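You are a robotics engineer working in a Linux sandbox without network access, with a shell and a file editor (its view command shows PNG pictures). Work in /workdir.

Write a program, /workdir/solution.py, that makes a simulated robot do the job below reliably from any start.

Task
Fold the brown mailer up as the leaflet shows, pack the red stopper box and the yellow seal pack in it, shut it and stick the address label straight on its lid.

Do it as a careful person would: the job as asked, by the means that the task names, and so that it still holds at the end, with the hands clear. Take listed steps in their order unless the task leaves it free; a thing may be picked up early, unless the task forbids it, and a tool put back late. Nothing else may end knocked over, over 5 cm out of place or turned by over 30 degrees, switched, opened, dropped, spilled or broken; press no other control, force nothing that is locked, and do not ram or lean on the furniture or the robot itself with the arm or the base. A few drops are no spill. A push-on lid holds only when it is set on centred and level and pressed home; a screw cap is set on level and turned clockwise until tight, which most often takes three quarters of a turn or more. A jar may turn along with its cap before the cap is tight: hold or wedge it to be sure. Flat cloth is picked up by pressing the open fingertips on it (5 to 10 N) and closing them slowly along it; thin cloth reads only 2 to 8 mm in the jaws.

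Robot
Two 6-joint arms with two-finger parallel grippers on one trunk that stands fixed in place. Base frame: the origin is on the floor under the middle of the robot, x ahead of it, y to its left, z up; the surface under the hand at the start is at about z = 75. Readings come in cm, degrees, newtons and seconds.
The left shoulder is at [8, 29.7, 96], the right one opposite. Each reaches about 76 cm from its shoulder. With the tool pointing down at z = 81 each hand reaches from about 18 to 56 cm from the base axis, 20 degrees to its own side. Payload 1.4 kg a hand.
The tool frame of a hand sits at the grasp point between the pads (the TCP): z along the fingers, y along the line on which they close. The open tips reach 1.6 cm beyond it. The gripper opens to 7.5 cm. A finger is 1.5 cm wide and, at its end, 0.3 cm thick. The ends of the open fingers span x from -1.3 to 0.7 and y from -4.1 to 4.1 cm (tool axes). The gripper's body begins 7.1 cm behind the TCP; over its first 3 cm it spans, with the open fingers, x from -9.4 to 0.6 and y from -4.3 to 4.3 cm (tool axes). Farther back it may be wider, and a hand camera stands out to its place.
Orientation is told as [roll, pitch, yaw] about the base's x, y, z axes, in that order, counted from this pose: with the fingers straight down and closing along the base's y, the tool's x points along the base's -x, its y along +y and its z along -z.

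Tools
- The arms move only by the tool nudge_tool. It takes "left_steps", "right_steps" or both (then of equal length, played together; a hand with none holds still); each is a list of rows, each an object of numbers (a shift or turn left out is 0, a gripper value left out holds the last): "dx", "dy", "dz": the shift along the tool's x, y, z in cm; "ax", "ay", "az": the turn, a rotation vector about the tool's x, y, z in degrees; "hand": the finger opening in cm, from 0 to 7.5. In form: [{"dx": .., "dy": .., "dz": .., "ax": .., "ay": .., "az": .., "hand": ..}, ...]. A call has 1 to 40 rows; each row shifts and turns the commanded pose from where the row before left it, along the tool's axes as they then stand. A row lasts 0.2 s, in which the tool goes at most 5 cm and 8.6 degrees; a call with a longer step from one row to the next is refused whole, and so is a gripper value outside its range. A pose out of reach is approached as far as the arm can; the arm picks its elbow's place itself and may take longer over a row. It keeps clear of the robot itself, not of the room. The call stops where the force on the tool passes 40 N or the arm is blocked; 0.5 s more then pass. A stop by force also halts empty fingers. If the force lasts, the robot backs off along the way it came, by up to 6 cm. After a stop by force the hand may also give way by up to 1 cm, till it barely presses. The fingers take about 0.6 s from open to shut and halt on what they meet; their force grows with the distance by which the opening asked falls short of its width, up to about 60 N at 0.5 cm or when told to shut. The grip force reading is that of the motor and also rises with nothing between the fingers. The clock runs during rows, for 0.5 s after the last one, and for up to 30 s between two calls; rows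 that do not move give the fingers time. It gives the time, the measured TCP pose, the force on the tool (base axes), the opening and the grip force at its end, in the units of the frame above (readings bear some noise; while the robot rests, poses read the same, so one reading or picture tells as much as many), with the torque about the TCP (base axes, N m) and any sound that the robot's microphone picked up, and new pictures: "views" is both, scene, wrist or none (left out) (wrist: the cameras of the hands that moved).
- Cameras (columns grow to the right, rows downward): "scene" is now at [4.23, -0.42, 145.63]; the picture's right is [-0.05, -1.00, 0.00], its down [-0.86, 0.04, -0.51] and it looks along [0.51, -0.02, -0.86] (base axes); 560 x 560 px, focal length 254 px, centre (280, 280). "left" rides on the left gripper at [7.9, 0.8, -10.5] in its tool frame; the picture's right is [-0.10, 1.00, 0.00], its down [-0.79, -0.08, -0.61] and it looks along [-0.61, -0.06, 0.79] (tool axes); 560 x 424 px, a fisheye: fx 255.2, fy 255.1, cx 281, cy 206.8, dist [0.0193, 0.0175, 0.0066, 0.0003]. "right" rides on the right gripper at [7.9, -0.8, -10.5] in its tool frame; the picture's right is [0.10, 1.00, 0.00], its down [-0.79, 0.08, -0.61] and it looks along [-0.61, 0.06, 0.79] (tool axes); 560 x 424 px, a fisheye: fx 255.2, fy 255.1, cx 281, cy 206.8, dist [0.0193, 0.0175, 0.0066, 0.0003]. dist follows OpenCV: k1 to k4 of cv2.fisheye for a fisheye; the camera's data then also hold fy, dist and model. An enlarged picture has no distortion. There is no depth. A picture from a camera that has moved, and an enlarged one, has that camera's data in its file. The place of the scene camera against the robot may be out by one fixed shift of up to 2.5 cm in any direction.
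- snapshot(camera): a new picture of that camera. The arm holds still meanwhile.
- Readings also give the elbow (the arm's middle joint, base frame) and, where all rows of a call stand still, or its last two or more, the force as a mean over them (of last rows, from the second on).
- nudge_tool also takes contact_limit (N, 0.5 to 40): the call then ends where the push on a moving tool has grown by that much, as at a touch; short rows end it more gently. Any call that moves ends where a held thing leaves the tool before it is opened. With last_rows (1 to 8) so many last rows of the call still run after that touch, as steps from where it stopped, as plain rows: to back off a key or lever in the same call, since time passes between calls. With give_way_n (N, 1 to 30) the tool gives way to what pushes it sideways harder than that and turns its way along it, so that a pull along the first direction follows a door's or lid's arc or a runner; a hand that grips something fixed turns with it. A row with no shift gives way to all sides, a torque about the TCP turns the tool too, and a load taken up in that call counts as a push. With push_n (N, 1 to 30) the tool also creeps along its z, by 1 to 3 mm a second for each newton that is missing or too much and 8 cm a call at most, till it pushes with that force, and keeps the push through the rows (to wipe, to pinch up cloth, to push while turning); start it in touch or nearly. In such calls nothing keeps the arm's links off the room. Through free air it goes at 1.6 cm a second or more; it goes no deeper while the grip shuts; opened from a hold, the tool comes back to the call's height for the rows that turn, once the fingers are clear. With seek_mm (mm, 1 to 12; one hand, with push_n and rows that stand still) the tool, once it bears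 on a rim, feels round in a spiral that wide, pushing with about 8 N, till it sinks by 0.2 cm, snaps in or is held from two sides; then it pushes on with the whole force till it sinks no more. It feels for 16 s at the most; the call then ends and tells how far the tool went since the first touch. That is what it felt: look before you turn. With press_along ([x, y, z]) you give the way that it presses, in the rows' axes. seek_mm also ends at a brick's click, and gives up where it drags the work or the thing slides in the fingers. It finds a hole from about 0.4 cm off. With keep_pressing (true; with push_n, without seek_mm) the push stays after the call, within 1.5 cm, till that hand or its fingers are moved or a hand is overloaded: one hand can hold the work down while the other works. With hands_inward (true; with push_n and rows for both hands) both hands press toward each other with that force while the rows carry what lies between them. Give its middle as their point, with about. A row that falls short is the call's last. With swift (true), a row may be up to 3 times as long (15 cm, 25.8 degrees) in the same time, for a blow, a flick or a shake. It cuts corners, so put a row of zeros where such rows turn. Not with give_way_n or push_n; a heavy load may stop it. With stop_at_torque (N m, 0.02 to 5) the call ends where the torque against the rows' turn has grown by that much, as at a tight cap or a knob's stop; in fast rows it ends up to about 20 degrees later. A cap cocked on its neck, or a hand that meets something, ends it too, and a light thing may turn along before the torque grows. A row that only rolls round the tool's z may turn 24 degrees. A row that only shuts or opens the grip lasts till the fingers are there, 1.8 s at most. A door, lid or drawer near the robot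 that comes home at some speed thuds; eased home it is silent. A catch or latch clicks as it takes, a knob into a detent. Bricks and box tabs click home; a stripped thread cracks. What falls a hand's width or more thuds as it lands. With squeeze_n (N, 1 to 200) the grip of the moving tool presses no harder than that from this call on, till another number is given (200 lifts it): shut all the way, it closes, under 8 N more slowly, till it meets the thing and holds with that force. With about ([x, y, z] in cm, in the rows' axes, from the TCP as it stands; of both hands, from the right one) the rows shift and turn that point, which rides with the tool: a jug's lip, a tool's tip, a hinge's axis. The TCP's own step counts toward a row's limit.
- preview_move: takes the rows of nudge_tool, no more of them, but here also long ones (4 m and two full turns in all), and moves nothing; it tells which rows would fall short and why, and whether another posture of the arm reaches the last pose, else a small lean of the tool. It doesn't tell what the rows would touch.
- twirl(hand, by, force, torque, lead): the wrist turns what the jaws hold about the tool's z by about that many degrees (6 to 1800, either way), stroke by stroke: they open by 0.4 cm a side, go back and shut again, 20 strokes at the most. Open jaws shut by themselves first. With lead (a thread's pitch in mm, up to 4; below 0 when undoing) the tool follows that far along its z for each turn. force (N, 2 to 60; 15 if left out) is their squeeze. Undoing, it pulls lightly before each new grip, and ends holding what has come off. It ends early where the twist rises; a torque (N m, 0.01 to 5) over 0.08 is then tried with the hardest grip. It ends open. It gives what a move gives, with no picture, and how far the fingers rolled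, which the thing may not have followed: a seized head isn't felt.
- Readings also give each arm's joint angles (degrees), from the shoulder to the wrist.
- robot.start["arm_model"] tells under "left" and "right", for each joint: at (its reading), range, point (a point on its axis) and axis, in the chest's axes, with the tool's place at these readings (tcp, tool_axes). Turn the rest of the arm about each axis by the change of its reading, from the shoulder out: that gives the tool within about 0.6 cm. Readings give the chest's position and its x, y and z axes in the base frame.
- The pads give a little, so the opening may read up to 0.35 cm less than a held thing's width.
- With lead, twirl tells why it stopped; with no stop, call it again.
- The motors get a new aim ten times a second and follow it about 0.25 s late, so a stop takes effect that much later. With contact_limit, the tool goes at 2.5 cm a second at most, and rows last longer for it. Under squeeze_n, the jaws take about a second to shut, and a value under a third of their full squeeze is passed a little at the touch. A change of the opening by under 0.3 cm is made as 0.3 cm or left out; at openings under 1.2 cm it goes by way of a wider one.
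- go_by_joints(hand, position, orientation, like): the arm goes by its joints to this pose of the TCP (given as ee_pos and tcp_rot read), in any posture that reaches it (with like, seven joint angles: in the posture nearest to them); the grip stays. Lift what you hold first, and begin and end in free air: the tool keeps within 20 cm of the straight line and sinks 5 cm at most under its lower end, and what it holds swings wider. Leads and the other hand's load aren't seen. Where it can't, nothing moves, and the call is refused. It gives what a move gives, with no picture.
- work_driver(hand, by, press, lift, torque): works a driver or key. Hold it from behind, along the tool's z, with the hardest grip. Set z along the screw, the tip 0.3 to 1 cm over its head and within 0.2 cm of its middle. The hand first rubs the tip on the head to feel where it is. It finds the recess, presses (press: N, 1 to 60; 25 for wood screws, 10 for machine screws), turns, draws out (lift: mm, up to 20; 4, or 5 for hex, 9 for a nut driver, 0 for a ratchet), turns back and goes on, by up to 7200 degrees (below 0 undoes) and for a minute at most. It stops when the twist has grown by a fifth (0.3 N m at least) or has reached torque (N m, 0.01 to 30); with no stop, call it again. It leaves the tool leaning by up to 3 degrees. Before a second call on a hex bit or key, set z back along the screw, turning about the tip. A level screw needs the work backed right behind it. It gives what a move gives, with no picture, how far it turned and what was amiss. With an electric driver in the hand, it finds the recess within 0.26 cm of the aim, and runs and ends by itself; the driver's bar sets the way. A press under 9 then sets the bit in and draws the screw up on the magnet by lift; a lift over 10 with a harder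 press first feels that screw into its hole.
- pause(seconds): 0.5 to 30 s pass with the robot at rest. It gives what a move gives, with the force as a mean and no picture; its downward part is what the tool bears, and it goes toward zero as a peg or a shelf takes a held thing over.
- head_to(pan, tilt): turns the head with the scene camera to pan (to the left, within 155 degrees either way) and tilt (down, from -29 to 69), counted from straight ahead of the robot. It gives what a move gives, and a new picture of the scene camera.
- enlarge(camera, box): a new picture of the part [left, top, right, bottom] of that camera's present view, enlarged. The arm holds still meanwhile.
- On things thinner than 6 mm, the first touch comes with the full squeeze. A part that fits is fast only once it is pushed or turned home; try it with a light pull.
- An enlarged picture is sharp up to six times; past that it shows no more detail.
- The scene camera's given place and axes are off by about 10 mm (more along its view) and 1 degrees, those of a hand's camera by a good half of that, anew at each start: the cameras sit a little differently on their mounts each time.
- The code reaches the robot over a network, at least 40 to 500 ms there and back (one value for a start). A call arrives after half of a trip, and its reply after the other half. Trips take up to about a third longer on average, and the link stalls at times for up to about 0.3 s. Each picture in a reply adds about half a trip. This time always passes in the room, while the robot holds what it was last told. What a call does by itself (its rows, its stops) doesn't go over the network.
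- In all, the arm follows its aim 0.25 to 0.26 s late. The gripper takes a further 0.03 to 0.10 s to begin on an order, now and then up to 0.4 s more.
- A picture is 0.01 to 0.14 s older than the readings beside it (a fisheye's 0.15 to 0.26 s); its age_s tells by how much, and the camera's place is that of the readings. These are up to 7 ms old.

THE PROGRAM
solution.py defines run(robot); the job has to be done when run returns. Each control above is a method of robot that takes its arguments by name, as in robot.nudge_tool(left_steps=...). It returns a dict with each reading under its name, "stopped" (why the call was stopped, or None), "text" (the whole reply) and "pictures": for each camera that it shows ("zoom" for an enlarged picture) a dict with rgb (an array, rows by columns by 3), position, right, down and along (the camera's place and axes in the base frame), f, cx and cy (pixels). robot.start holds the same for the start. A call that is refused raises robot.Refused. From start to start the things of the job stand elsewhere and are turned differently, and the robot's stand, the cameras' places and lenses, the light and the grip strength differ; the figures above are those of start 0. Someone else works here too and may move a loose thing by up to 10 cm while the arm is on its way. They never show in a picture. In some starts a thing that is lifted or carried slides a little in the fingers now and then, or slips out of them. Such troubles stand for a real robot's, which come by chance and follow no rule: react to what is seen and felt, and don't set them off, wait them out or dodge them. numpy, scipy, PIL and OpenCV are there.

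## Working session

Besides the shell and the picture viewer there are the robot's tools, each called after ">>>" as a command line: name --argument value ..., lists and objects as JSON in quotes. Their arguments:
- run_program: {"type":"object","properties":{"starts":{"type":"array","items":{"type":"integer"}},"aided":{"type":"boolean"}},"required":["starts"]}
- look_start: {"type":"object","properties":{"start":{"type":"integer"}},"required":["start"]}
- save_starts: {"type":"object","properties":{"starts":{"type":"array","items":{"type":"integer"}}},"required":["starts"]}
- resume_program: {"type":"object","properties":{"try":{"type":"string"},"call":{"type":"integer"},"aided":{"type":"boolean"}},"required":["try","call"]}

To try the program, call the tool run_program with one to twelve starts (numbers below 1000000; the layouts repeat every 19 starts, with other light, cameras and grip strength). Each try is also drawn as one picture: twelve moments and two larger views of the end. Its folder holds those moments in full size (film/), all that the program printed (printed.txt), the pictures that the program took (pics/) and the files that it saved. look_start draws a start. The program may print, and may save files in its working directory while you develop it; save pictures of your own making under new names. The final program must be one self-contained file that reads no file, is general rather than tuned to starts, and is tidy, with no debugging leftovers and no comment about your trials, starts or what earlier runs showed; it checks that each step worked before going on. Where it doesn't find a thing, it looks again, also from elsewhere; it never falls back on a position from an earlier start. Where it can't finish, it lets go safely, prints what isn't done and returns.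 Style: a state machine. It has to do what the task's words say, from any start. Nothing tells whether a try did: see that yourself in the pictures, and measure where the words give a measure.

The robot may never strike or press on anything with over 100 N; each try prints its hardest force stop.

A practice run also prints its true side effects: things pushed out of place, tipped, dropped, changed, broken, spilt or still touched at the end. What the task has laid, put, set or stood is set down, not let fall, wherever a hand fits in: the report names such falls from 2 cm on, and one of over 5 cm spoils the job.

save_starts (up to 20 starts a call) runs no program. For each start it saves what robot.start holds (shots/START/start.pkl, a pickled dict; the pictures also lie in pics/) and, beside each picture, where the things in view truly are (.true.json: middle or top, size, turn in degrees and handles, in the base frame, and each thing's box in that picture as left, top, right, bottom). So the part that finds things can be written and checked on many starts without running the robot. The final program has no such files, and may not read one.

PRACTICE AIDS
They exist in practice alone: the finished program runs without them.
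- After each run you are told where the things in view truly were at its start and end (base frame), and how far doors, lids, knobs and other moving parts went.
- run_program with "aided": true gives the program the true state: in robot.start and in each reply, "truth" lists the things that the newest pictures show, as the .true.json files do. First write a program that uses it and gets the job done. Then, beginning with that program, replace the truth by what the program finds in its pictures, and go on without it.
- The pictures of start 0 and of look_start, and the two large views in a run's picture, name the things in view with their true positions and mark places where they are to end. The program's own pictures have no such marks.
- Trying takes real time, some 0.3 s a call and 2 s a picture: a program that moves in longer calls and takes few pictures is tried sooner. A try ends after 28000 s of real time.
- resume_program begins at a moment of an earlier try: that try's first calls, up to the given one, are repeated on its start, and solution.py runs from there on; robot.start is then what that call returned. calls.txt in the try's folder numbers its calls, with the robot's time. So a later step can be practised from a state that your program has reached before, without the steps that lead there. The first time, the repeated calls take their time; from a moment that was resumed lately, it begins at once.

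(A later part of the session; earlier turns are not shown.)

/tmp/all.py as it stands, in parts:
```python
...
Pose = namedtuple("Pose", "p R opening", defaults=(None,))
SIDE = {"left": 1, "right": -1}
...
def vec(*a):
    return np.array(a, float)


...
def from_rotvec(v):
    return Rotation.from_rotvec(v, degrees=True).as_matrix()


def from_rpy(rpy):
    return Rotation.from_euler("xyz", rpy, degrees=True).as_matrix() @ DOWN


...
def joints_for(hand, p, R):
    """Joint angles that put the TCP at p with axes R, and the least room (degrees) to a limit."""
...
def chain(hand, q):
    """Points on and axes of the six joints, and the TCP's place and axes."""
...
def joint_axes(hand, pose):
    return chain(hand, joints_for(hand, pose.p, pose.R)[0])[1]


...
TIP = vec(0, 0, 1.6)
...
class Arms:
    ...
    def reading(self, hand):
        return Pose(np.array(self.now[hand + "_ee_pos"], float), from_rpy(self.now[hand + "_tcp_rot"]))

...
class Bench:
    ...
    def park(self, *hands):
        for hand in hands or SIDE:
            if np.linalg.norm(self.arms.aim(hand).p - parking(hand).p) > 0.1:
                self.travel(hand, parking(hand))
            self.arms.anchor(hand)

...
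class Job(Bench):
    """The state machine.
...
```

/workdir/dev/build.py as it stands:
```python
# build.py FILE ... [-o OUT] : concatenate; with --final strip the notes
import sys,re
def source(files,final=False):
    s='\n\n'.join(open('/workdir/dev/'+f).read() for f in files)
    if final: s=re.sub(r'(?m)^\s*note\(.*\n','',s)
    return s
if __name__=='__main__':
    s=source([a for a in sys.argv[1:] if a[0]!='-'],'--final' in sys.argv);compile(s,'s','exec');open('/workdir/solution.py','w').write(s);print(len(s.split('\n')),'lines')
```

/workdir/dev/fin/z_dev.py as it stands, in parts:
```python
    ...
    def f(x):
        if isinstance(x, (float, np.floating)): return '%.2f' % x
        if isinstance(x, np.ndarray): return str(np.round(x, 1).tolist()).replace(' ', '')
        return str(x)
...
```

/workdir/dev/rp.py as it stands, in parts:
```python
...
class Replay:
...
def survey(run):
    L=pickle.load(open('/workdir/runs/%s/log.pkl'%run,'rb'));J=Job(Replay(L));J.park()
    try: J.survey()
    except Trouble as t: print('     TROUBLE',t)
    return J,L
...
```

```bash
cd /workdir/dev; cat > /tmp/d5.py <<'E'
import sys;ARG=sys.argv[1:];sys.argv=sys.argv[:1]
exec(open('/workdir/dev/rp.py').read().split("if __name__")[0])
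np.set_printoptions(suppress=True,precision=1,linewidth=200)
for s in (19,23,24,27,29,32,34,36):
    run='040_start%d'%s
    L=pickle.load(open('/workdir/runs/%s/log.pkl'%run,'rb'));S=pickle.load(open('/workdir/runs/%s/states.pkl'%run,'rb'));sk=S[max(S)][1]['skew']
    out=[]
    for c,(n,k,r) in enumerate(L[:140]):
        for h in SIDE:
            if h+'_steps' in k:
                p=Pose(vec(*r[h+'_ee_pos']),from_rpy(r[h+'_tcp_rot']));R=from_rotvec(sk[h]@joint_axes(h,p))@p.R;o=r[h+'_opening']
                z=min((p.p+R@vec(x,y*o/2,1.6))[2] for x in(-.6,.6) for y in(-1,1))
                if z<75.9: out.append('%d%s%s %.2f(%.0f)'%(c+1,h[0],'o' if o>3 else '',z-75,r[h+'_ft_force'][2]))
    print(s,{h:np.round(v,1).tolist() for h,v in sk.items()});print('   ',' '.join(out))
E
python /tmp/d5.py; grep sight ../runs/040_start23/log.txt
```

```text
19 {'left': [-2.7, -0.2, -0.2, -0.2, -0.5, -1.6], 'right': [1.0, -0.1, -0.1, -0.1, 0.6, 0.2]}
    34r 0.13(15) 37lo -0.07(4) 42l 0.64(4) 53l -0.07(14) 56ro 0.08(3) 85l 0.11(19)
23 {'left': [-0.5, -2.1, -2.1, -2.1, 0.2, 0.3], 'right': [-2.9, 1.4, 1.4, 1.4, -1.4, 1.3]}
    32r 0.56(16) 35lo -0.22(2) 40l 0.54(2) 67l -0.31(15) 70ro 0.45(9) 75ro 0.53(4)
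24 {'left': [-1.4, -0.2, -0.2, -0.2, 1.1, -0.2], 'right': [-0.6, -1.0, -1.0, -1.0, 1.8, -0.6]}
    29lo 0.65(1) 30lo 0.54(1) 34lo 0.65(3) 35lo 0.60(-1) 40lo 0.66(1) 41lo 0.62(0) 46lo 0.83(0) 47lo 0.57(3) 48lo 0.61(1) 54r 0.04(14) 57lo 0.26(5) 87l 0.13(16) 90ro 0.05(3) 95r 0.87(3) 119l 0.11(20)
27 {'left': [0.9, -0.2, -0.2, -0.2, 3.7, 1.4], 'right': [-0.3, -0.4, -0.4, -0.4, -2.0, -0.9]}
    31lo 0.52(0) 32lo 0.44(1) 37lo 0.72(1) 38lo 0.69(0) 45l -0.01(4) 45r -0.03(5) 46l -0.02(6) 46r 0.05(5) 56r -0.10(14) 59lo 0.19(4) 75l 0.29(16) 78ro -0.10(1) 83r 0.75(2) 107l 0.32(22)
29 {'left': [-0.1, -0.7, -0.7, -0.7, -2.0, 3.2], 'right': [1.1, 0.3, 0.3, 0.3, 0.9, -3.2]}
    31l 0.59(1) 32l 0.61(-1) 33l 0.60(0) 40lo 0.70(1) 41lo 0.57(-1) 42lo 0.43(1) 46lo 0.72(1) 47lo 0.58(1) 53lo 0.55(1) 54lo 0.39(0) 60lo 0.61(0) 61lo 0.69(-1) 67l -0.05(16) 70ro 0.11(4) 75r 0.87(3) 100r 0.31(16) 103lo -0.07(3) 108l 0.79(2) 132l -0.10(19) 140l 0.22(1)
32 {'left': [0.1, 0.2, 0.2, 0.2, 2.0, -1.4], 'right': [-0.7, 0.4, 0.4, 0.4, -1.0, 2.1]}
    32lo 0.60(1) 33lo 0.50(1) 38lo 0.70(1) 39lo 0.72(1) 45r 0.18(15) 48lo 0.18(6) 78l 0.26(15) 81ro 0.10(2)
34 {'left': [1.8, -0.2, -0.2, -0.2, 0.4, -1.1], 'right': [-3.2, 1.0, 1.0, 1.0, 0.7, -3.4]}
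    32lo 0.68(0) 33lo 0.12(2) 34lo 0.10(1) 39lo 0.58(0) 40lo 0.49(-0) 48l -0.10(6) 48r 0.12(5) 49l -0.06(6) 49r 0.14(6) 59r 0.49(15) 62lo -0.01(3) 67l 0.74(3) 78l 0.02(15) 81ro 0.48(4) 130l 0.21(20) 133ro 0.81(3) 134ro 0.81(4) 135ro 0.81(5) 137l 0.63(2) 138l 0.62(2)
36 {'left': [-1.1, -0.5, -0.5, -0.5, 1.3, -1.4], 'right': [-0.1, -0.3, -0.3, -0.3, -1.2, 1.2]}
    31lo 0.85(-0) 32lo 0.26(1) 33l -0.07(-1) 34l -0.19(1) 35l -0.16(0) 42lo 0.78(1) 43lo 0.50(1) 44lo 0.43(-1) 49lo 0.65(-0) 50lo 0.60(0) 56r -0.09(15) 59lo -0.06(5) 64l 0.79(4) 91l 0.14(14) 94ro -0.05(2) 99r 0.82(3) 123l 0.11(21)
6 sight left 0.70 [-2.1,-5.8,0.7] [1.2,-1.8,1.5] [0.1,0.2,0.0]
8 sight left 0.60 [-2.9,-5.8,1.0] [2.0,-2.9,1.1] [0.1,0.1,0.1]
10 sight left 0.64 [-2.1,-5.5,1.0] [2.0,-1.7,1.2] [0.2,-0.0,0.1]
13 sight right 0.70 [-0.3,5.0,-3.2] [2.4,-2.2,-0.6] [0.1,0.0,0.2]
15 sight right 0.75 [-0.3,4.3,-4.3] [2.6,-2.2,0.0] [0.1,-0.2,0.1]
17 sight right 0.70 [-0.6,4.7,-3.9] [2.2,-2.5,-0.4] [-0.1,0.1,0.1]
```

```bash
cd /workdir/dev; ls -d ../runs/03[4-9]* | tr '\n' ' '; cat > /tmp/c1.py <<'E'
import sys;sys.argv=sys.argv[:1]
exec(open('/workdir/dev/rp.py').read().split("if __name__")[0])
import glob,os
SHOW=()
D={}
class Stop(Exception): pass
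for path in sorted(glob.glob('/workdir/runs/039_*')+glob.glob('/workdir/runs/040_*')):
    run=os.path.basename(path);rec=[]
    L=pickle.load(open(path+'/log.pkl','rb'));J=Job(Replay(L));J.park()
    orig=J.eyes.sight
    def sight(hand,blank):
        pose=J.arms.reading(hand);s=orig(hand,blank)
        if s: rec.append((hand,tuple(pose),tuple(s),blank.origin.copy()))
        return s
    J.eyes.sight=sight
    def cal(x): raise Stop
    J.eyes.calibrate=cal
    try: J.survey()
    except Stop: pass
    except Trouble as t: print(run,t);continue
    T=[t for n,k,r in L if n=='enlarge' for t in r.get('truth',[]) if t['name']=='brown mailer'][0]
    touches=[]
    for c,(n,k,r) in enumerate(L):
        for h in SIDE:
            if h+'_steps' in k: touches.append((c+1,h,vec(*r[h+'_ee_pos']),from_rpy(r[h+'_tcp_rot']),r[h+'_opening'],vec(*r[h+'_ft_force'])))
    D[run]=dict(rec=rec,true=T['centre'],touch=touches);print(run,len(rec),T['centre'],np.round(rec[0][3],1))
pickle.dump(D,open('/tmp/cal.pkl','wb'))
E
python /tmp/c1.py
```

```text
../runs/034_start202 ../runs/035_start28 ../runs/035_start9 ../runs/036_start6 ../runs/037_start6 ../runs/038_start16 ../runs/039_start1 ../runs/039_start11 ../runs/039_start12 ../runs/039_start14 ../runs/039_start15 ../runs/039_start17 ../runs/039_start2 ../runs/039_start3 ../runs/039_start6 ../runs/039_start7 ../runs/039_start8 ../runs/039_start9 039_start1 6 [42.8, 10.3, 75.1] [43.6 11.7 75. ]
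039_start11 6 [33.3, 12.1, 75.1] [35.4 11.1 75. ]
039_start12 6 [43.9, -4.7, 75.1] [41.8 -3.9 75. ]
039_start14 6 [29.6, -0.4, 75.1] [30.7 -2.2 75. ]
039_start15 6 [39.4, 16.7, 75.1] [39.5 16.9 75. ]
039_start17 6 [41.4, -2.8, 75.1] [41.7 -2.2 75. ]
039_start2 6 [41.4, 2.8, 75.1] [42.9  2.9 75. ]
039_start3 6 [44.3, 1.6, 75.1] [43.5 -0.  75. ]
039_start6 6 [38.5, 2.6, 75.1] [38.6  1.4 75. ]
039_start7 6 [35.5, -0.3, 75.1] [36.2 -0.  75. ]
039_start8 6 [43.3, -5.8, 75.1] [44.2 -5.5 75. ]
039_start9 6 [35.9, -0.1, 75.1] [38.1 -0.1 75. ]
040_start19 6 [40.1, 8.4, 75.1] [40.8  9.2 75. ]
040_start20 6 [42.8, 10.3, 75.1] [44.9 11.9 75. ]
040_start21 6 [41.4, 2.8, 75.1] [40.7  2.6 75. ]
040_start23 6 [43.2, 5.2, 75.1] [45.5  3.8 75. ]
040_start24 6 [26.0, -8.1, 75.1] [25.4 -8.7 75. ]
040_start25 6 [38.5, 2.6, 75.1] [40.3  3.8 75. ]
040_start27 6 [43.3, -5.8, 75.1] [43.4 -3.7 75. ]
040_start29 6 [37.4, -9.9, 75.1] [38.1 -9.  75. ]
040_start31 6 [43.9, -4.7, 75.1] [42.8 -2.8 75. ]
040_start32 6 [26.3, -0.2, 75.1] [28.2  1.4 75. ]
040_start34 6 [39.4, 16.7, 75.1] [41.9 17.  75. ]
040_start36 6 [41.4, -2.8, 75.1] [42.1 -3.1 75. ]
```

```bash
cd /workdir/dev; cat > /tmp/c2.py <<'E'
import sys;sys.argv=sys.argv[:1]
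exec(open('/workdir/dev/rp.py').read().split("if __name__")[0])
np.set_printoptions(suppress=True,precision=1,linewidth=220)
D=pickle.load(open('/tmp/cal.pkl','rb'))
def jac(h,p,R,pt=None):
    P,A,p0,_=chain(h,joints_for(h,p,R)[0]);return np.radians(np.cross(A,(p0 if pt is None else pt)-P)).T,A.T
tot=[]
for run,d in D.items():
    for h in SIDE:
        rows=[];y=[];ys=[]
        for hh,pose,s,o in d['rec']:
            if hh!=h: continue
            Jv,Jw=jac(h,*pose[:2]);sh=s[2]+(vec(*d['true'])-o)*(1,1,0);ys.append(sh)
            rows+=[np.c_[Jv,s[3]]/0.25,np.c_[Jw,np.zeros(3)]/0.5];y+=[sh/0.25,s[1]/0.5]
        A=np.vstack(rows+[np.diag([1/3]*6+[1/.5])]);y=np.concatenate(y+[np.zeros(7)]);x=np.linalg.lstsq(A,y,rcond=None)[0];res=(A@x-y)[:18].reshape(3,2,3)
        t=[]
        for c,hh,p,R,o,F in d['touch']:
            if hh==h and 12<F[2]<18 and o<1 and p[2]<77.5:
                Jv,Jw=jac(h,p,R,p+R@TIP);z=min((p+R@vec(a,0,1.6))[2] for a in(-.6,.6));t.append((round(75.25-z,2),round((Jv@x[:6])[2],2)));tot.append(t[-1])
        print(run[2:],h[0],x,'pos %.2f rot %.2f'%(res[:,0].std()*.25,res[:,1].std()*.5),'raw',np.round(ys,1).tolist(),np.array(t).tolist())
tot=np.array(tot);print(np.corrcoef(tot.T),tot.std(0),(tot[:,0]-tot[:,1]).std(),tot.mean(0))
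E
python /tmp/c2.py
```

```text
9_start1 l [-0.7  2.7 -2.8  4.1  1.  -0.6  0.7] pos 0.10 rot 0.48 raw [[0.7, 0.4, -1.4], [0.2, 1.4, -0.9], [-0.0, 0.3, -1.0]] []
9_start1 r [-0.9  0.6 -0.8  1.2 -0.6  0.3  0.4] pos 0.15 rot 0.28 raw [[0.4, -0.2, -0.4], [0.4, -0.5, -0.0], [-0.1, 0.0, -0.4]] [[0.14, -0.11], [0.15, -0.11], [0.12, -0.11], [0.13, -0.11], [0.1, -0.11], [0.15, -0.11], [0.15, -0.11], [0.12, -0.11], [0.15, -0.11], [0.15, -0.11], [0.13, -0.11], [0.14, -0.11], [0.16, -0.11]]
9_start11 l [-1.3  2.8 -2.   3.   0.8  1.1  1.3] pos 0.15 rot 0.35 raw [[1.4, 0.3, -1.9], [0.8, 1.8, -1.8], [-0.2, 0.2, -1.8]] []
9_start11 r [ 0.5 -0.4  0.5 -0.4  2.4  2.2  1.2] pos 0.15 rot 0.66 raw [[0.8, 0.4, -0.7], [0.8, -1.0, -1.4], [-0.2, 0.9, -0.7]] [[-0.08, -0.04], [-0.09, -0.04], [-0.07, -0.04]]
9_start12 l [-0.9  2.3 -2.4  3.2 -0.2  0.6  0.3] pos 0.11 rot 0.52 raw [[0.4, 0.5, -0.6], [0.4, 0.8, -0.7], [-0.1, 0.4, -0.6]] []
9_start12 r [ 0.1 -2.3  2.6 -3.3  0.2  2.   0.4] pos 0.12 rot 0.35 raw [[0.4, 0.2, 0.3], [0.4, -0.0, -0.0], [-0.2, 0.6, -0.0]] []
9_start14 l [-1.4  0.6 -0.1  0.8 -1.7  1.3  0.9] pos 0.09 rot 0.47 raw [[0.7, 0.1, -0.7], [0.3, 0.7, -0.8], [-0.3, -0.4, -0.7]] []
9_start14 r [ 0.7  1.  -1.4  0.5  1.3 -2.1  0.4] pos 0.06 rot 0.15 raw [[0.6, 0.3, -0.5], [0.4, -0.1, -0.5], [0.4, 0.6, -0.2]] [[-0.03, -0.35], [-0.01, -0.35], [-0.03, -0.35]]
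9_start15 l [-0.1 -0.5  0.5 -0.3  0.4 -3.3 -0.8] pos 0.09 rot 0.31 raw [[-0.6, 0.9, 0.4], [-0.4, -0.2, 0.7], [0.3, 0.9, 0.6]] []
9_start15 r [-0.4  1.2 -1.8  2.6  1.3 -0.9  0.6] pos 0.17 rot 0.57 raw [[0.7, -0.4, -0.9], [0.4, -1.0, -0.2], [-0.0, 0.1, -0.5]] []
9_start17 l [ 0.8 -1.   1.  -1.4  1.6 -0.5 -0.1] pos 0.11 rot 0.34 raw [[-0.0, 0.1, 0.2], [0.1, -0.2, -0.1], [0.1, -0.1, 0.3]] []
9_start17 r [-0.4 -1.1  1.5 -1.7 -0.8  2.   0.6] pos 0.13 rot 0.24 raw [[0.5, 0.2, -0.2], [0.4, -0.1, -0.4], [-0.4, 0.6, -0.2]] []
9_start2 l [-1.1  2.1 -2.1  2.7 -0.7 -0.9  0.8] pos 0.20 rot 0.31 raw [[0.9, 0.4, -1.3], [0.4, 0.8, -0.6], [-0.1, -0.4, -0.9]] [[0.05, -0.69]]
9_start2 r [ 0.6 -0.8  1.2 -1.9  0.5 -1.7  0.1] pos 0.07 rot 0.33 raw [[0.0, 0.2, -0.1], [0.1, 0.1, -0.3], [0.1, 0.4, 0.1]] [[0.23, 0.23]]
9_start3 l [-0.1 -1.4  1.4 -1.4  0.3  1.9 -1. ] pos 0.13 rot 0.32 raw [[-0.9, 0.5, 1.2], [-0.0, -0.5, 0.9], [0.0, 1.2, 0.8]] []
9_start3 r [-0.5 -1.1  1.4 -1.5 -0.8  2.6  0.2] pos 0.10 rot 0.27 raw [[0.2, -0.0, 0.1], [0.3, -0.0, 0.0], [-0.3, 0.2, 0.0]] [[0.3, 0.41]]
9_start6 l [-0.4  0.9 -0.8  0.7 -0.  -0.3  1.3] pos 0.14 rot 0.35 raw [[1.1, -0.3, -1.0], [0.8, 1.0, -1.4], [-0.0, -1.0, -0.9]] []
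9_start6 r [ 0.9 -2.6  3.2 -3.6  0.6  0.4  0.4] pos 0.13 rot 0.51 raw [[0.0, 0.4, 0.0], [-0.2, 0.3, -0.2], [-0.4, 0.9, 0.1]] [[0.16, 0.75], [0.16, 0.75], [0.14, 0.74], [0.15, 0.74], [0.17, 0.74], [0.15, 0.74], [0.17, 0.74], [0.17, 0.74], [0.16, 0.73], [0.14, 0.74], [0.11, 0.73], [0.11, 0.73], [0.12, 0.73], [0.12, 0.73]]
9_start7 l [ 0.7 -2.8  3.3 -4.   1.   2.1 -0. ] pos 0.10 rot 0.15 raw [[-0.1, -0.2, 0.4], [0.1, -0.3, 0.3], [-0.2, -0.3, 0.4]] [[0.1, 0.76]]
9_start7 r [ 1.3 -0.5  0.6 -1.   2.5 -1.2 -0.4] pos 0.07 rot 0.32 raw [[-0.4, -0.0, 0.1], [-0.1, 0.1, 0.1], [0.3, -0.1, 0.3]] [[0.11, 0.05]]
9_start8 l [ 1.1  0.9 -1.1 -0.1  3.5 -1.2  0.4] pos 0.14 rot 0.36 raw [[0.9, -0.1, -0.5], [0.9, 0.5, -0.7], [0.7, -0.5, -0.6]] [[0.01, -0.5]]
9_start8 r [-0.6 -2.   2.7 -2.5 -1.6  0.9 -0.1] pos 0.09 rot 0.27 raw [[-0.3, -0.2, 0.5], [-0.3, 0.3, 0.2], [-0.3, -0.1, 0.3]] [[0.38, 0.67]]
9_start9 l [-0.1  1.3 -1.3  1.1 -0.6 -5.6  0.4] pos 0.11 rot 0.22 raw [[0.4, 0.1, -0.6], [0.1, 0.4, -0.5], [0.4, -0.5, -0.5]] [[0.07, -0.48]]
9_start9 r [ 0.1 -1.9  2.6 -2.8  0.   1.4  0.3] pos 0.08 rot 0.25 raw [[0.1, 0.1, 0.1], [0.0, -0.0, -0.3], [-0.3, 0.5, -0.0]] [[0.21, 0.46]]
0_start19 l [-0.3 -1.5  1.6 -1.3 -0.1  0.8 -0.5] pos 0.12 rot 0.49 raw [[-0.5, 0.5, 0.5], [-0.3, -0.3, 0.7], [-0.2, 0.5, 0.4]] [[0.32, 0.55]]
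0_start19 r [ 0.1  0.9 -1.1  0.2  0.5 -0.6  0.6] pos 0.10 rot 0.25 raw [[0.9, 0.3, -0.4], [0.8, -0.3, -0.8], [0.4, 0.7, -0.4]] [[0.12, -0.28]]
0_start20 l [-0.6  2.6 -2.6  3.7  1.5 -0.6  0.5] pos 0.06 rot 0.26 raw [[0.6, 0.6, -1.2], [0.3, 1.1, -0.9], [-0.0, 0.4, -0.9]] []
0_start20 r [-0.9  1.  -1.3  1.7 -0.8 -0.2 -0.3] pos 0.11 rot 0.49 raw [[-0.1, -0.5, 0.2], [0.3, -0.1, 0.4], [0.1, -0.7, 0.1]] []
0_start21 l [-1.3  2.2 -2.3  2.9 -0.7 -2.1  0.9] pos 0.15 rot 0.26 raw [[1.0, 0.4, -1.2], [0.5, 1.0, -0.8], [0.0, -0.2, -0.9]] []
0_start21 r [ 0.6 -1.   1.2 -1.5  0.8 -0.3  0.3] pos 0.07 rot 0.49 raw [[0.1, 0.2, -0.1], [-0.0, 0.1, -0.4], [-0.1, 0.5, -0.0]] []
0_start23 l [ 1.5 -5.   5.9 -7.3  0.6  2.2 -0.8] pos 0.14 rot 0.38 raw [[-1.1, -0.4, 1.5], [-0.3, -1.5, 1.1], [-0.3, -0.3, 1.2]] [[0.55, 1.46]]
0_start23 r [-2.   2.3 -2.5  4.  -1.2  2.2 -0. ] pos 0.10 rot 0.25 raw [[0.1, -0.8, -0.6], [0.3, -0.8, 0.0], [-0.1, -1.1, -0.4]] [[-0.3, -1.18]]
0_start24 l [ 0.5 -0.5  0.6 -1.2  1.4  1.6  0.1] pos 0.10 rot 0.32 raw [[0.1, -0.3, -0.1], [0.6, 0.1, -0.2], [0.0, -0.1, 0.0]] [[0.11, 0.04]]
0_start24 r [ 0.9 -2.3  3.  -3.8  2.1  0.8  0.8] pos 0.14 rot 0.38 raw [[0.7, 0.2, -0.3], [0.3, -0.2, -1.0], [-0.0, 0.9, -0.1]] [[0.18, 0.05]]
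0_start25 l [ 1.1  1.4  1.2 -2.1  0.7  1.6 -0.8] pos 0.48 rot 0.40 raw [[-0.9, -0.8, -0.6], [0.2, -0.9, -0.8], [-1.0, 1.0, -1.2]] []
0_start25 r [ 0.7 -2.3  2.6 -3.2  0.4 -0.8  0.2] pos 0.09 rot 0.35 raw [[-0.0, 0.3, 0.2], [-0.1, 0.3, 0.0], [-0.1, 0.7, 0.2]] []
0_start27 l [ 1.6 -0.5  0.7 -0.9  3.7  2.  -0.6] pos 0.11 rot 0.13 raw [[-0.4, 0.2, 0.1], [-0.2, -0.3, 0.2], [0.1, 0.4, 0.2]] [[-0.08, -0.24], [-0.47, 0.4]]
0_start27 r [-1.1 -1.1  1.3 -1.1 -2.2 -1.7  0. ] pos 0.10 rot 0.54 raw [[-0.2, -0.4, 0.4], [0.0, -0.1, 0.2], [-0.1, -0.1, 0.3]] [[0.36, 0.5]]
0_start29 l [-0.6 -1.7  2.5 -2.6 -2.1  2.7  0.5] pos 0.10 rot 0.29 raw [[0.2, -0.2, 0.2], [0.1, -0.1, -0.5], [-0.5, -0.7, -0.2]] [[0.32, 0.62]]
0_start29 r [-0.   1.  -1.1  1.1  0.7 -4.3  0.4] pos 0.10 rot 0.33 raw [[0.4, -0.3, -0.8], [0.0, -0.6, -0.6], [0.5, 0.2, -0.3]] [[-0.08, -0.54]]
0_start31 l [-1.4  2.8 -3.5  3.9 -0.5 -0.8  0.1] pos 0.18 rot 0.49 raw [[0.5, 0.7, -0.3], [0.8, 0.8, -0.3], [0.3, 0.7, -0.5]] []
0_start31 r [ 0.5 -2.4  3.2 -4.5  0.5  3.1  1.1] pos 0.13 rot 0.33 raw [[0.8, 0.7, -0.2], [0.6, -0.1, -0.9], [-0.2, 1.5, -0.4]] []
0_start32 l [ 0.7  0.3 -0.4  0.4  2.1 -0.8 -0.5] pos 0.06 rot 0.24 raw [[-0.3, 0.4, -0.0], [-0.2, -0.1, 0.2], [0.2, 0.5, 0.1]] [[-0.03, -0.29]]
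0_start32 r [-1.1  0.   0.2  0.9 -1.1  1.7  0.2] pos 0.10 rot 0.23 raw [[-0.2, -0.4, -0.1], [0.2, -0.5, -0.2], [-0.4, -0.5, -0.1]] [[0.09, 0.02]]
0_start34 l [-0.1 -0.3  0.4 -0.4  0.1 -2.9 -0.2] pos 0.06 rot 0.39 raw [[-0.2, 0.5, 0.1], [-0.2, 0.1, 0.1], [0.2, 0.3, 0.2]] [[0.23, 0.02]]
0_start34 r [ 0.2  1.3 -1.5  2.3  1.4 -0.1  0.6] pos 0.20 rot 0.83 raw [[0.3, 0.2, -1.1], [0.2, -0.8, -0.4], [-0.3, 0.4, -0.7]] [[-0.25, -0.62]]
0_start36 l [ 1.  -1.4  1.8 -2.2  1.7  0.6 -0.3] pos 0.06 rot 0.37 raw [[-0.4, -0.1, 0.3], [-0.2, -0.4, 0.2], [-0.1, 0.0, 0.3]] [[0.08, 0.2], [-0.51, 0.61]]
0_start36 r [-0.5 -0.1  0.6 -1.3 -1.2  0.9  1.2] pos 0.14 rot 0.31 raw [[1.1, 0.6, -0.8], [0.8, -0.5, -1.1], [-0.2, 1.2, -0.7]] [[0.35, -0.04]]
[[1.  0.4]
 [0.4 1. ]] [0.2 0.5] 0.44932245288508194 [0.1 0.2]
```

```bash
cd /workdir/dev; rm -f /tmp/a.png; ls ../runs/040_start34/film; python - <<'E'
import pickle,numpy as np,cv2
L=pickle.load(open('/workdir/runs/040_start32/log.pkl','rb'))
r=L[101][2];print({k:v for k,v in r.items() if 'row' in k or 'stop' in k or 'reach' in k})
ims=[]
for s,c in ((34,131),(19,86),(36,124),(29,133)):
    L=pickle.load(open('/workdir/runs/040_start%d/log.pkl'%s,'rb'))
    ims.append(L[c-1][2]['pictures']['zoom']['rgb'][200:])
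cv2.imwrite('/tmp/a.png',np.vstack([np.hstack(ims[:2]),np.hstack(ims[2:])])[...,::-1])
E
for s in 24 27 29 36; do grep -v item ../runs/040_start$s/log.txt | awk '/raise_front_wall 1/{p=1} /raise_front_wall 2/{p=0} p' | tail -22 | grep -v '\. l' | cut -c1-130; done; cat rep.py
```

```text
00_0s.png
01_18s.png
02_52s.png
03_70s.png
04_96s.png
05_130s.png
06_177s.png
07_228s.png
08_290s.png
09_362s.png
10_455s.png
11_554s.png
{'stopped': "stopped in row 24 (right hand): the arm was blocked (arm near the robot's body); the commanded pose is now the measured one", 'stops so far': 1, 'stopped in row 24 (right hand)': "the arm was blocked (arm near the robot's body); the commanded pose is now the measured one"}
110   T M [42.4,1.7,75.2] -1.0 0; Lbear 89; bwall -1
110   look 0.86 [42.4,1.3,-1.4]
111    . r t232 tip [30.0,-0.4,84.8] F [-0.3,-0.5,0.3] o 7.49
113    . r t236 tip [35.8,-0.6,79.2] F [-1.3,-1.7,-1.2] o 7.49
120   T M [43.5,1.6,75.3] 0.0 1; fwall 23; bwall 1; Lbear 91; Louter 1
120   look 0.77 [43.7,1.2,-0.6] front wall 22
121    . r t253 tip [44.0,-1.4,81.8] F [-4.1,-0.5,2.5] o 7.49
122    . r t259 tip [45.6,-1.5,78.9] F [-1.3,1.6,11.9] o 7.41
123    . r t264 tip [38.9,-9.1,88.5] F [-1.7,-1.9,0.5] o 7.49
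126    . r t275 tip [21.9,-39.9,98.4] F [0.3,0.1,-1.0] o 0.00
127   T M [43.5,1.6,75.1] 0.0 0; Lfear -36; Rfear -36; Louter 0
127   look 0.81 [43.6,1.2,-0.4] left front ear -36 right front ear -37
98   T M [42.3,2.0,75.2] -2.0 0; Lbear 90; bwall -1; lid 1
98   look 0.82 [42.3,2.1,-1.9]
99    . r t223 tip [29.8,0.7,84.9] F [-0.9,-2.0,0.3] o 7.50
101    . r t227 tip [35.7,0.3,79.4] F [-1.3,-2.0,2.1] o 7.50
108   T M [43.2,2.0,75.4] -2.0 2; fwall 18; bwall 2; Lbear 92; Louter 1; lid 0
108   look 0.72 [43.2,2.2,-2.0] front wall 21
109    . r t244 tip [43.0,-0.3,81.5] F [-4.3,1.1,2.0] o 7.50
110    . r t250 tip [44.2,-0.4,79.2] F [-6.4,0.9,16.4] o 7.43
111    . r t255 tip [38.3,-7.8,88.7] F [-2.3,-0.9,-1.5] o 7.50
114    . r t266 tip [22.0,-39.9,98.5] F [0.3,1.4,0.1] o 0.00
115   T M [43.2,2.0,75.1] -2.0 0; Lfear -39; Rfear -39; Louter 0
115   look 0.80 [43.2,2.1,-1.6] left front ear -38 right front ear -36
133   T M [43.5,1.8,75.2] 0.0 1; fwall 24; bwall 1; Lbear 91; Louter 1
133   look 0.72 [43.6,2.1,-0.3] front wall 23
134    . r t289 tip [42.9,-0.3,81.3] F [-6.3,-2.5,5.7] o 7.42
135    . r t295 tip [43.9,-0.4,79.2] F [-11.3,0.1,22.4] o 7.39
136   !! right hand out of reach, approached as far as the arm can row 7 (row 7: the arm would meet the other arm; short by 0.7 cm
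136    . r t297 tip [43.9,-0.2,80.0] F [-4.6,-0.8,4.3] o 7.42
136 TROUBLE a pose was out of reach
137    . r t298 tip [43.9,-0.2,80.0] F [-3.9,-0.8,5.0] o 7.42
138    . r t299 tip [43.9,-0.2,80.0] F [-4.6,-0.5,4.2] o 7.42
139    . r t301 tip [41.0,-2.1,87.2] F [1.1,0.2,-1.1] o 7.42
143    . r t312 tip [21.8,-40.1,97.7] F [1.3,1.3,-1.6] o 0.00
144 anchored right [-0.2,-0.1,-0.7] [-0.1,-0.1,-0.1] [-0.2,-0.1,-0.4]
114   T M [42.4,2.2,75.2] -2.0 0; Lbear 90
114   look 0.67 [42.3,2.2,-1.6]
115    . r t264 tip [29.7,0.6,84.7] F [0.4,-0.8,2.0] o 7.49
117    . r t270 tip [35.8,0.0,79.3] F [-1.1,-1.1,-0.2] o 7.49
124   T M [43.4,2.1,75.3] -1.0 1; fwall 16; bwall 1; Lbear 91; Louter 1
124   look 0.63 [43.4,2.1,-0.7] front wall 17
125    . r t287 tip [43.4,-0.5,81.7] F [-3.5,0.8,3.1] o 7.49
126    . r t294 tip [44.6,-0.6,79.4] F [-9.8,0.0,19.7] o 7.41
127    . r t299 tip [39.0,-8.2,88.6] F [1.1,1.1,-0.5] o 7.49
130    . r t311 tip [22.1,-39.9,98.4] F [3.0,0.2,0.1] o 0.00
131   T M [43.4,2.1,75.1] -1.0 0; Lfear -41; Rfear -41; Louter 0
131   look 0.72 [43.4,2.1,-0.6] left front ear -40 right front ear -40
"""The whole job in the replica, looks replaced by the truth. rep.py LAYOUT [from-state-number] [-u stopstate]"""
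import sys,os;sys.path.insert(0,'/workdir/dev');ARGS=sys.argv[1:];sys.argv=['x']
import sim,ideal
from ideal import *
K=int(ARGS[0]);OUT='/tmp/rep%d'%K;os.makedirs(OUT,exist_ok=True)
T=LAY[K];m=T['brown mailer'];S=sim.Sim(c=m['centre'][:2],yaw=m['yaw']+90,mu=.5,mut=.5);r0=S.reply;S.width=None;S.t=0;S.clicks=0
def reply():
    r=r0()
    for h in SIDE:
        r[h+'_joint angles']=[0]*7
        if S.width and S.width[0]==h: r[h+'_opening']=S.width[1]
    n=int(S.d.eq_active[:2].sum())
    r['heard']='click' if n>S.clicks else None;S.clicks=n
    return r
S.reply=reply;S.start=reply();S.worst=lambda *a:0
class Halt(Exception): pass
def note(*a):
    if a[0]=='==':
        print('       touched:',S.touched());J.n+=1
        pickle.dump((S.state(),a[1],{k:v for k,v in J.__dict__.items() if k in('stations','zone','moved','latched','lab','stuck')},J.shape and (J.shape.origin,J.shape.M,J.shape.angles),{n:tuple(i) for n,i in J.items.items()},{h:tuple(p) for h,p in J.arms.told.items()}),open('%s/%d.pkl'%(OUT,J.n),'wb'))
        if '-u' in ARGS and a[1]==ARGS[ARGS.index('-u')+1]: raise Halt
        a=a+('#%d'%J.n,)
    print('  ',fmt(a),flush=True)
    if a[0]=='TROUBLE':
        J.bad+=1
        if J.bad>(0 if '-1' in ARGS else 2): raise Halt
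ideal.note=note
class Rep(Mock):
    def look(s,ranges=()):
        t={x['name'].replace('brown mailer','').strip():x for x in S.reply()['truth']};ranges=dict(ranges)
        if 'lid' in ranges and t['lid']['now']<80: b=np.radians(90-t['back wall']['now']);K=vec(7.1*np.sin(b),0,7.1*np.cos(b)-7.1)+12*slant(t['lid']['now']-np.degrees(b));e=np.degrees(np.arctan2(-K[0],K[2]));t['tuck flap']['now']+=t['lid']['now']-np.degrees(b)-e;t['lid']['now']=e
        s.expect({n:t[n]['now'] for n in ranges},vec(*t['']['centre'][:2],wrap(t['']['yaw']+90)));S.shot()
        print('     look',fmt([s.place]),'tilt',t['']['tilt'],' '.join('%s %.0f'%(n.replace('left ','L').replace('right ','R').replace('front ','f').replace('back ','b').replace(' wall',''),x['now']) for n,x in t.items() if n and (abs(x['now']-s.angle(n))>8 or n in ranges)),flush=True)
    seat_tabs=Job.seat_tabs;tuck_in=Job.tuck_in
    def sight(s,h): return 1
    def shut_lid(s):
        i=S.m.body('blank').id
        if S.m.body_mass[i]<.1: S.m.body_mass[i]+=.12;S.m.body_inertia[i]*=5
        return Job.shut_lid(s)
J=Rep(S);J.T=T;J.k=K;J.n=0;J.bad=0
if len(ARGS)>1 and ARGS[1].isdigit():
    J.survey();st,name,d,sh,items,told=pickle.load(open('%s/%s.pkl'%(OUT,ARGS[1]),'rb'));S.restore(st);S.clicks=int(S.d.eq_active[:2].sum());J.__dict__.update(d);J.shape=Shape(*sh);J.items={n:Item(*i) for n,i in items.items()};J.arms.told={h:Pose(*p) for h,p in told.items()};J.arms.now.update(S.reply());J.n=int(ARGS[1])-2
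    def survey(): return getattr(J,name)
    J.survey=survey;OUT0=OUT;OUT='/tmp/repx';os.makedirs(OUT,exist_ok=True)
    if '-s' in ARGS: OUT=OUT0;J.n+=0
if '-w' in ARGS: S.view=eval('dict(%s)'%ARGS[ARGS.index('-w')+1])
if '-f' in ARGS: S.film=int(ARGS[ARGS.index('-f')+1])
try: J.run()
except Halt: pass
print('touched',S.touched());pickle.dump(S.frames,open('/tmp/frames%d.pkl'%K,'wb'))
```

View /tmp/a.png

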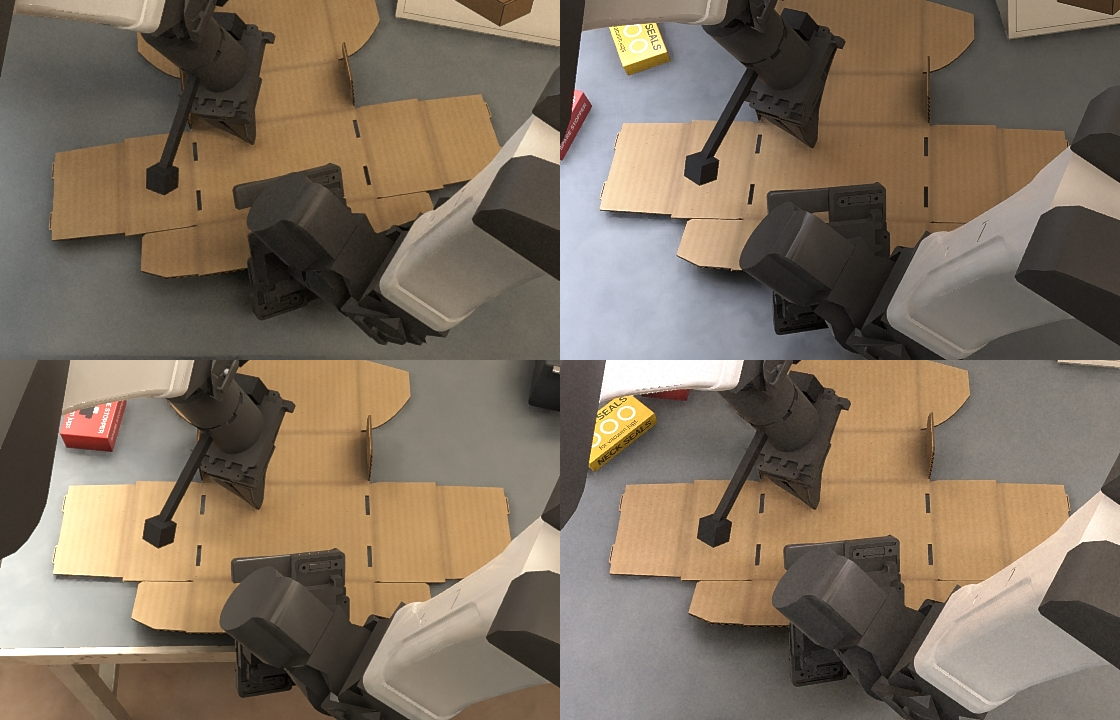

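```bash
cd /workdir/runs; f(){ grep -v '^[0-9]*    \.' 040_start$1/log.txt | grep -v 'sight\|route .* 4 0$\|item\|calibrated' | cut -c1-190; }; f 24 | awk '/fold_front_ears 1/{p=1} p' | grep -v '^[0-9]*   look [0-9.]* \[[^ ]*$'
```

```text
128 == fold_front_ears 1 t 275.10
129   look 0.81 [43.6,1.2,-0.4] left front ear -36 right front ear -37
133   T bwall 0; fwall 90; tuck 1
138   T M [37.1,0.6,75.1] 0.0 0; Rbear 88; bwall 2; lid -1; fwall 89
140   T M [36.0,0.3,75.1] 1.0 0; Rbear 89
148 == fold_front_ears 2 t 317.90
151   T M [35.7,0.3,75.1] 1.0 0; Lfear 86
151   look 0.80 [35.7,-0.0,-0.1] left front ear 87 right front ear -37
155   T Lwing 1; bwall 0; fwall 90
158   T M [35.6,0.0,75.2] 0.0 0; Lbear 89; lid 0
166 == fold_front_ears 3 t 362.70
169   T M [35.4,0.0,75.2] 0.0 0; Rfear 85; Lbear 90
169   look 0.79 [35.4,-0.3,-0.5] left front ear 87 right front ear 83
169 == roll_left_side 1 t 370.70
170   look 0.79 [35.4,-0.3,-0.4] back wall 0 left outer wall 1 left wall top 0 left inner wall -2
178   T M [35.4,-0.2,75.2] 0.0 0; Lbear 88; bwall 38
178   look 0.70 [35.4,-0.5,-0.4] back wall 36
187   T M [37.4,-0.6,75.2] 1.0 0; Rbear 88; bwall 86
187   look 0.76 [37.4,-0.8,0.0] back wall 88
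192   T M [38.8,-1.0,75.3] -4.0 1; Rbear 86; Linner 7; Lwall  7; bwall 87; Louter 14
192   look 0.71 [38.8,-1.3,-4.5] left outer wall 18
194   T M [38.7,-2.0,75.3] -2.0 1; Rbear 89; Linner 14; Lwall  100; Louter 90; Lfear 90; Lbear 90; fwall 89
194   look 0.75 [38.7,-2.0,-2.6] left wall top 92 left inner wall 7
197   T M [38.9,-2.0,75.3] -3.0 1; Linner 108; Lwall  72; bwall 88
199   !! heard click, click
205 == roll_left_side 2 t 436.90
206 route right 3 0
208   T M [38.9,-1.8,75.1] -3.0 0; Lwall  84; Rbear 88
208   look 0.73 [38.8,-2.0,-3.9] back wall 90 left outer wall 90 left wall top 87 left inner wall 107
208 == roll_right_side 1 t 444.90
209   look 0.75 [38.8,-2.0,-3.9] right outer wall -0 right wall top 2 right inner wall -0
209 route left 3 0
211   T Linner 96
216   T M [43.9,6.3,75.3] 0.0 1; Linner 97
221   T M [44.1,6.3,75.6] 1.0 1; Linner 96; Rinner 5; Rwall  6; Router 10
221   look 0.75 [44.3,6.0,0.7] right outer wall 12
223   T M [44.1,7.2,75.2] 1.0 0; Rwall  97; Rinner 10; Router 90; Rfear 90; Rbear 90
223   look 0.71 [44.2,6.7,0.2] right wall top 55 right inner wall 55
226   T M [44.3,7.3,75.2] 2.0 0; Rinner 110; Rwall  70
228   !! heard click, click
234 == roll_right_side 2 t 497.10
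237   T M [44.1,6.9,75.1] 1.0 0
237   look 0.76 [44.1,6.6,0.3] right outer wall 90 right wall top 91 right inner wall 96
237 == pack 1 t 505.50
239 seat yellow seal pack [-19.3,-9.0,21.1,31.6]
239 route left 3 0
246   T yellow [42.4,30.4,86.8] -178.0 1; bwall 89
254 == pack 2 t 535.70
256   T M [44.0,6.9,75.1] 1.0 0; yellow [44.6,3.3,76.2] -178.0 0
257 seat yellow seal pack [-4.1,5.5,-6.2,-0.9]
258 seat red stopper box [10.0,18.1,14.0,20.4]
258 route left 3 0
266   T red st [42.1,30.5,87.5] 1.0 0
275 == pack 3 t 569.20
277   T red st [44.1,9.7,76.7] 1.0 0
278 seat yellow seal pack [-4.2,5.4,-6.2,-0.9]
279 seat red stopper box [-3.5,4.1,0.2,5.8]
279 == shut_lid 1 t 572.10
280   look 0.78 [44.1,6.5,0.6] lid 0 tuck flap 2 left lid wing 1 right lid wing 1
283   T Rwall  82
293   T M [44.1,6.7,75.3] -2.0 1; red st [44.0,9.3,76.9] -1.0 1; yellow [44.4,2.9,76.3] 179.0 1; Rwing 88; Rinner 98; Lwing 88; lid 46
293   look 0.74 [44.2,6.2,-3.1] lid 46
300 lid short 2.80 4
301 lid short -0.08 4.93
303   T M [43.5,6.6,75.1] 0.0 0; red st [43.3,9.2,76.7] 2.0 0; yellow [43.9,2.9,76.2] -179.0 0; lid 44; tuck -1; bwall 91
303   look 0.77 [43.5,6.2,-0.4] lid 44
307   T M [43.3,6.6,75.1] 1.0 0; red st [43.0,9.2,76.7] 2.0 0; yellow [43.7,2.9,76.2] -179.0 0
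307   look 0.77 [43.3,6.2,-0.1] lid 44
312   T M [43.1,6.4,75.1] 2.0 0; red st [42.9,8.9,76.7] 3.0 0; yellow [43.6,2.6,76.2] -178.0 0; lid 43; tuck 14
312   look 0.75 [43.1,6.0,0.7] lid 44 tuck flap 15
316   T M [42.8,6.2,75.1] 4.0 0; red st [42.4,8.8,76.7] 5.0 0; yellow [43.4,2.5,76.2] -176.0 0; tuck 53; lid 40
316   look 0.76 [42.9,6.0,3.4] lid 41 tuck flap 70
318 lag 41.15 [-1.0,0.0,-0.6] [-1.1,0.0,-1.6]
319 lag 41.15 [-1.1,0.0,-0.2] [-2.2,0.0,-1.6]
320 lag 48.15 [-0.3,0.0,0.4] [-2.5,0.0,-0.7]
321 lag 55.15 [-0.0,0.0,0.3] [-2.5,0.0,0.1]
322 lag 62.15 [-0.2,0.0,-0.2] [-2.5,0.0,0.1]
323 lag 67 [-0.2,0.0,-0.5] [-2.5,0.0,-1.2]
327 == shut_lid 2 t 685.80
330   T yellow [43.4,2.5,76.2] -175.0 0; Linner 95; Lwing 89; tuck 88; lid 91
330   look 0.84 [42.8,5.9,3.4] lid 91 tuck flap 87 left lid wing 67 right lid wing 73
330 == stick_label 1 t 695.60
331   look 0.83 [42.8,5.9,3.4] lid 91
332 on lid 0.17 0.00 -0.12 0.00
334 label 0.89 [39.8,-40.8,15.9] 0.96
334 label grasp 35 20 6
338   !! stopped stopped in row 1 (right hand): the held thing left the tool; the commanded pose is now the measured one
342   T mailer [69.0,-44.2,88.3] -107.0 0
342 route right 3 0
344   T Rwing 89
344 in hand 9.13 -0.48 -0.28 0.65
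352 anchored right [-0.1,0.4,-0.2] [0.0,0.2,-0.1] [1.5,-1.1,2.3]
366 == stick_label 2 t 774.10
368 anchored left [0.3,-0.2,0.2] [0.1,-0.1,0.0] [0.0,0.1,-0.0]
369   look 0.83 [42.8,5.9,3.4] lid 91
370 on lid 0.16 -0.00 -0.03 0.00
372 label 0.88 [39.8,-40.8,15.9] 0.95
372 label grasp 35 20 6
379 route right 3 0
381 in hand 9.30 -0.81 -0.51 0.65
402 == stick_label 3 t 855.70
404   look 0.83 [42.8,5.9,3.4] lid 91
405 on lid 0.16 -0.00 -0.05 0.00
407 label 0.88 [39.8,-40.8,15.9] 0.95
407 label grasp 35 20 6
414   T addres [40.7,-40.8,82.5] 20.0 0
414 route right 3 0
416 in hand 9.30 -0.85 -0.38 0.65
437 == stick_label 4 t 935.60
439   look 0.83 [42.8,5.9,3.4] lid 91
440 on lid 0.16 -0.00 -0.00 0.00
442 label 0.91 [40.0,-40.7,18.8] 0.96
442 label grasp 35 28 6
449   T addres [39.7,-41.5,85.5] 20.0 33
449 route right 3 0
451   T addres [42.5,3.7,87.4] 3.0 28
451 in hand 0.41 -0.88 -3.50 0.93
472 == stick_label 5 t 1015.30
474   T addres [43.0,4.6,82.2] 5.0 2
474   look 0.83 [42.8,5.8,3.4] lid 91
475 on lid -0.22 0.18 0.97 0.97
```

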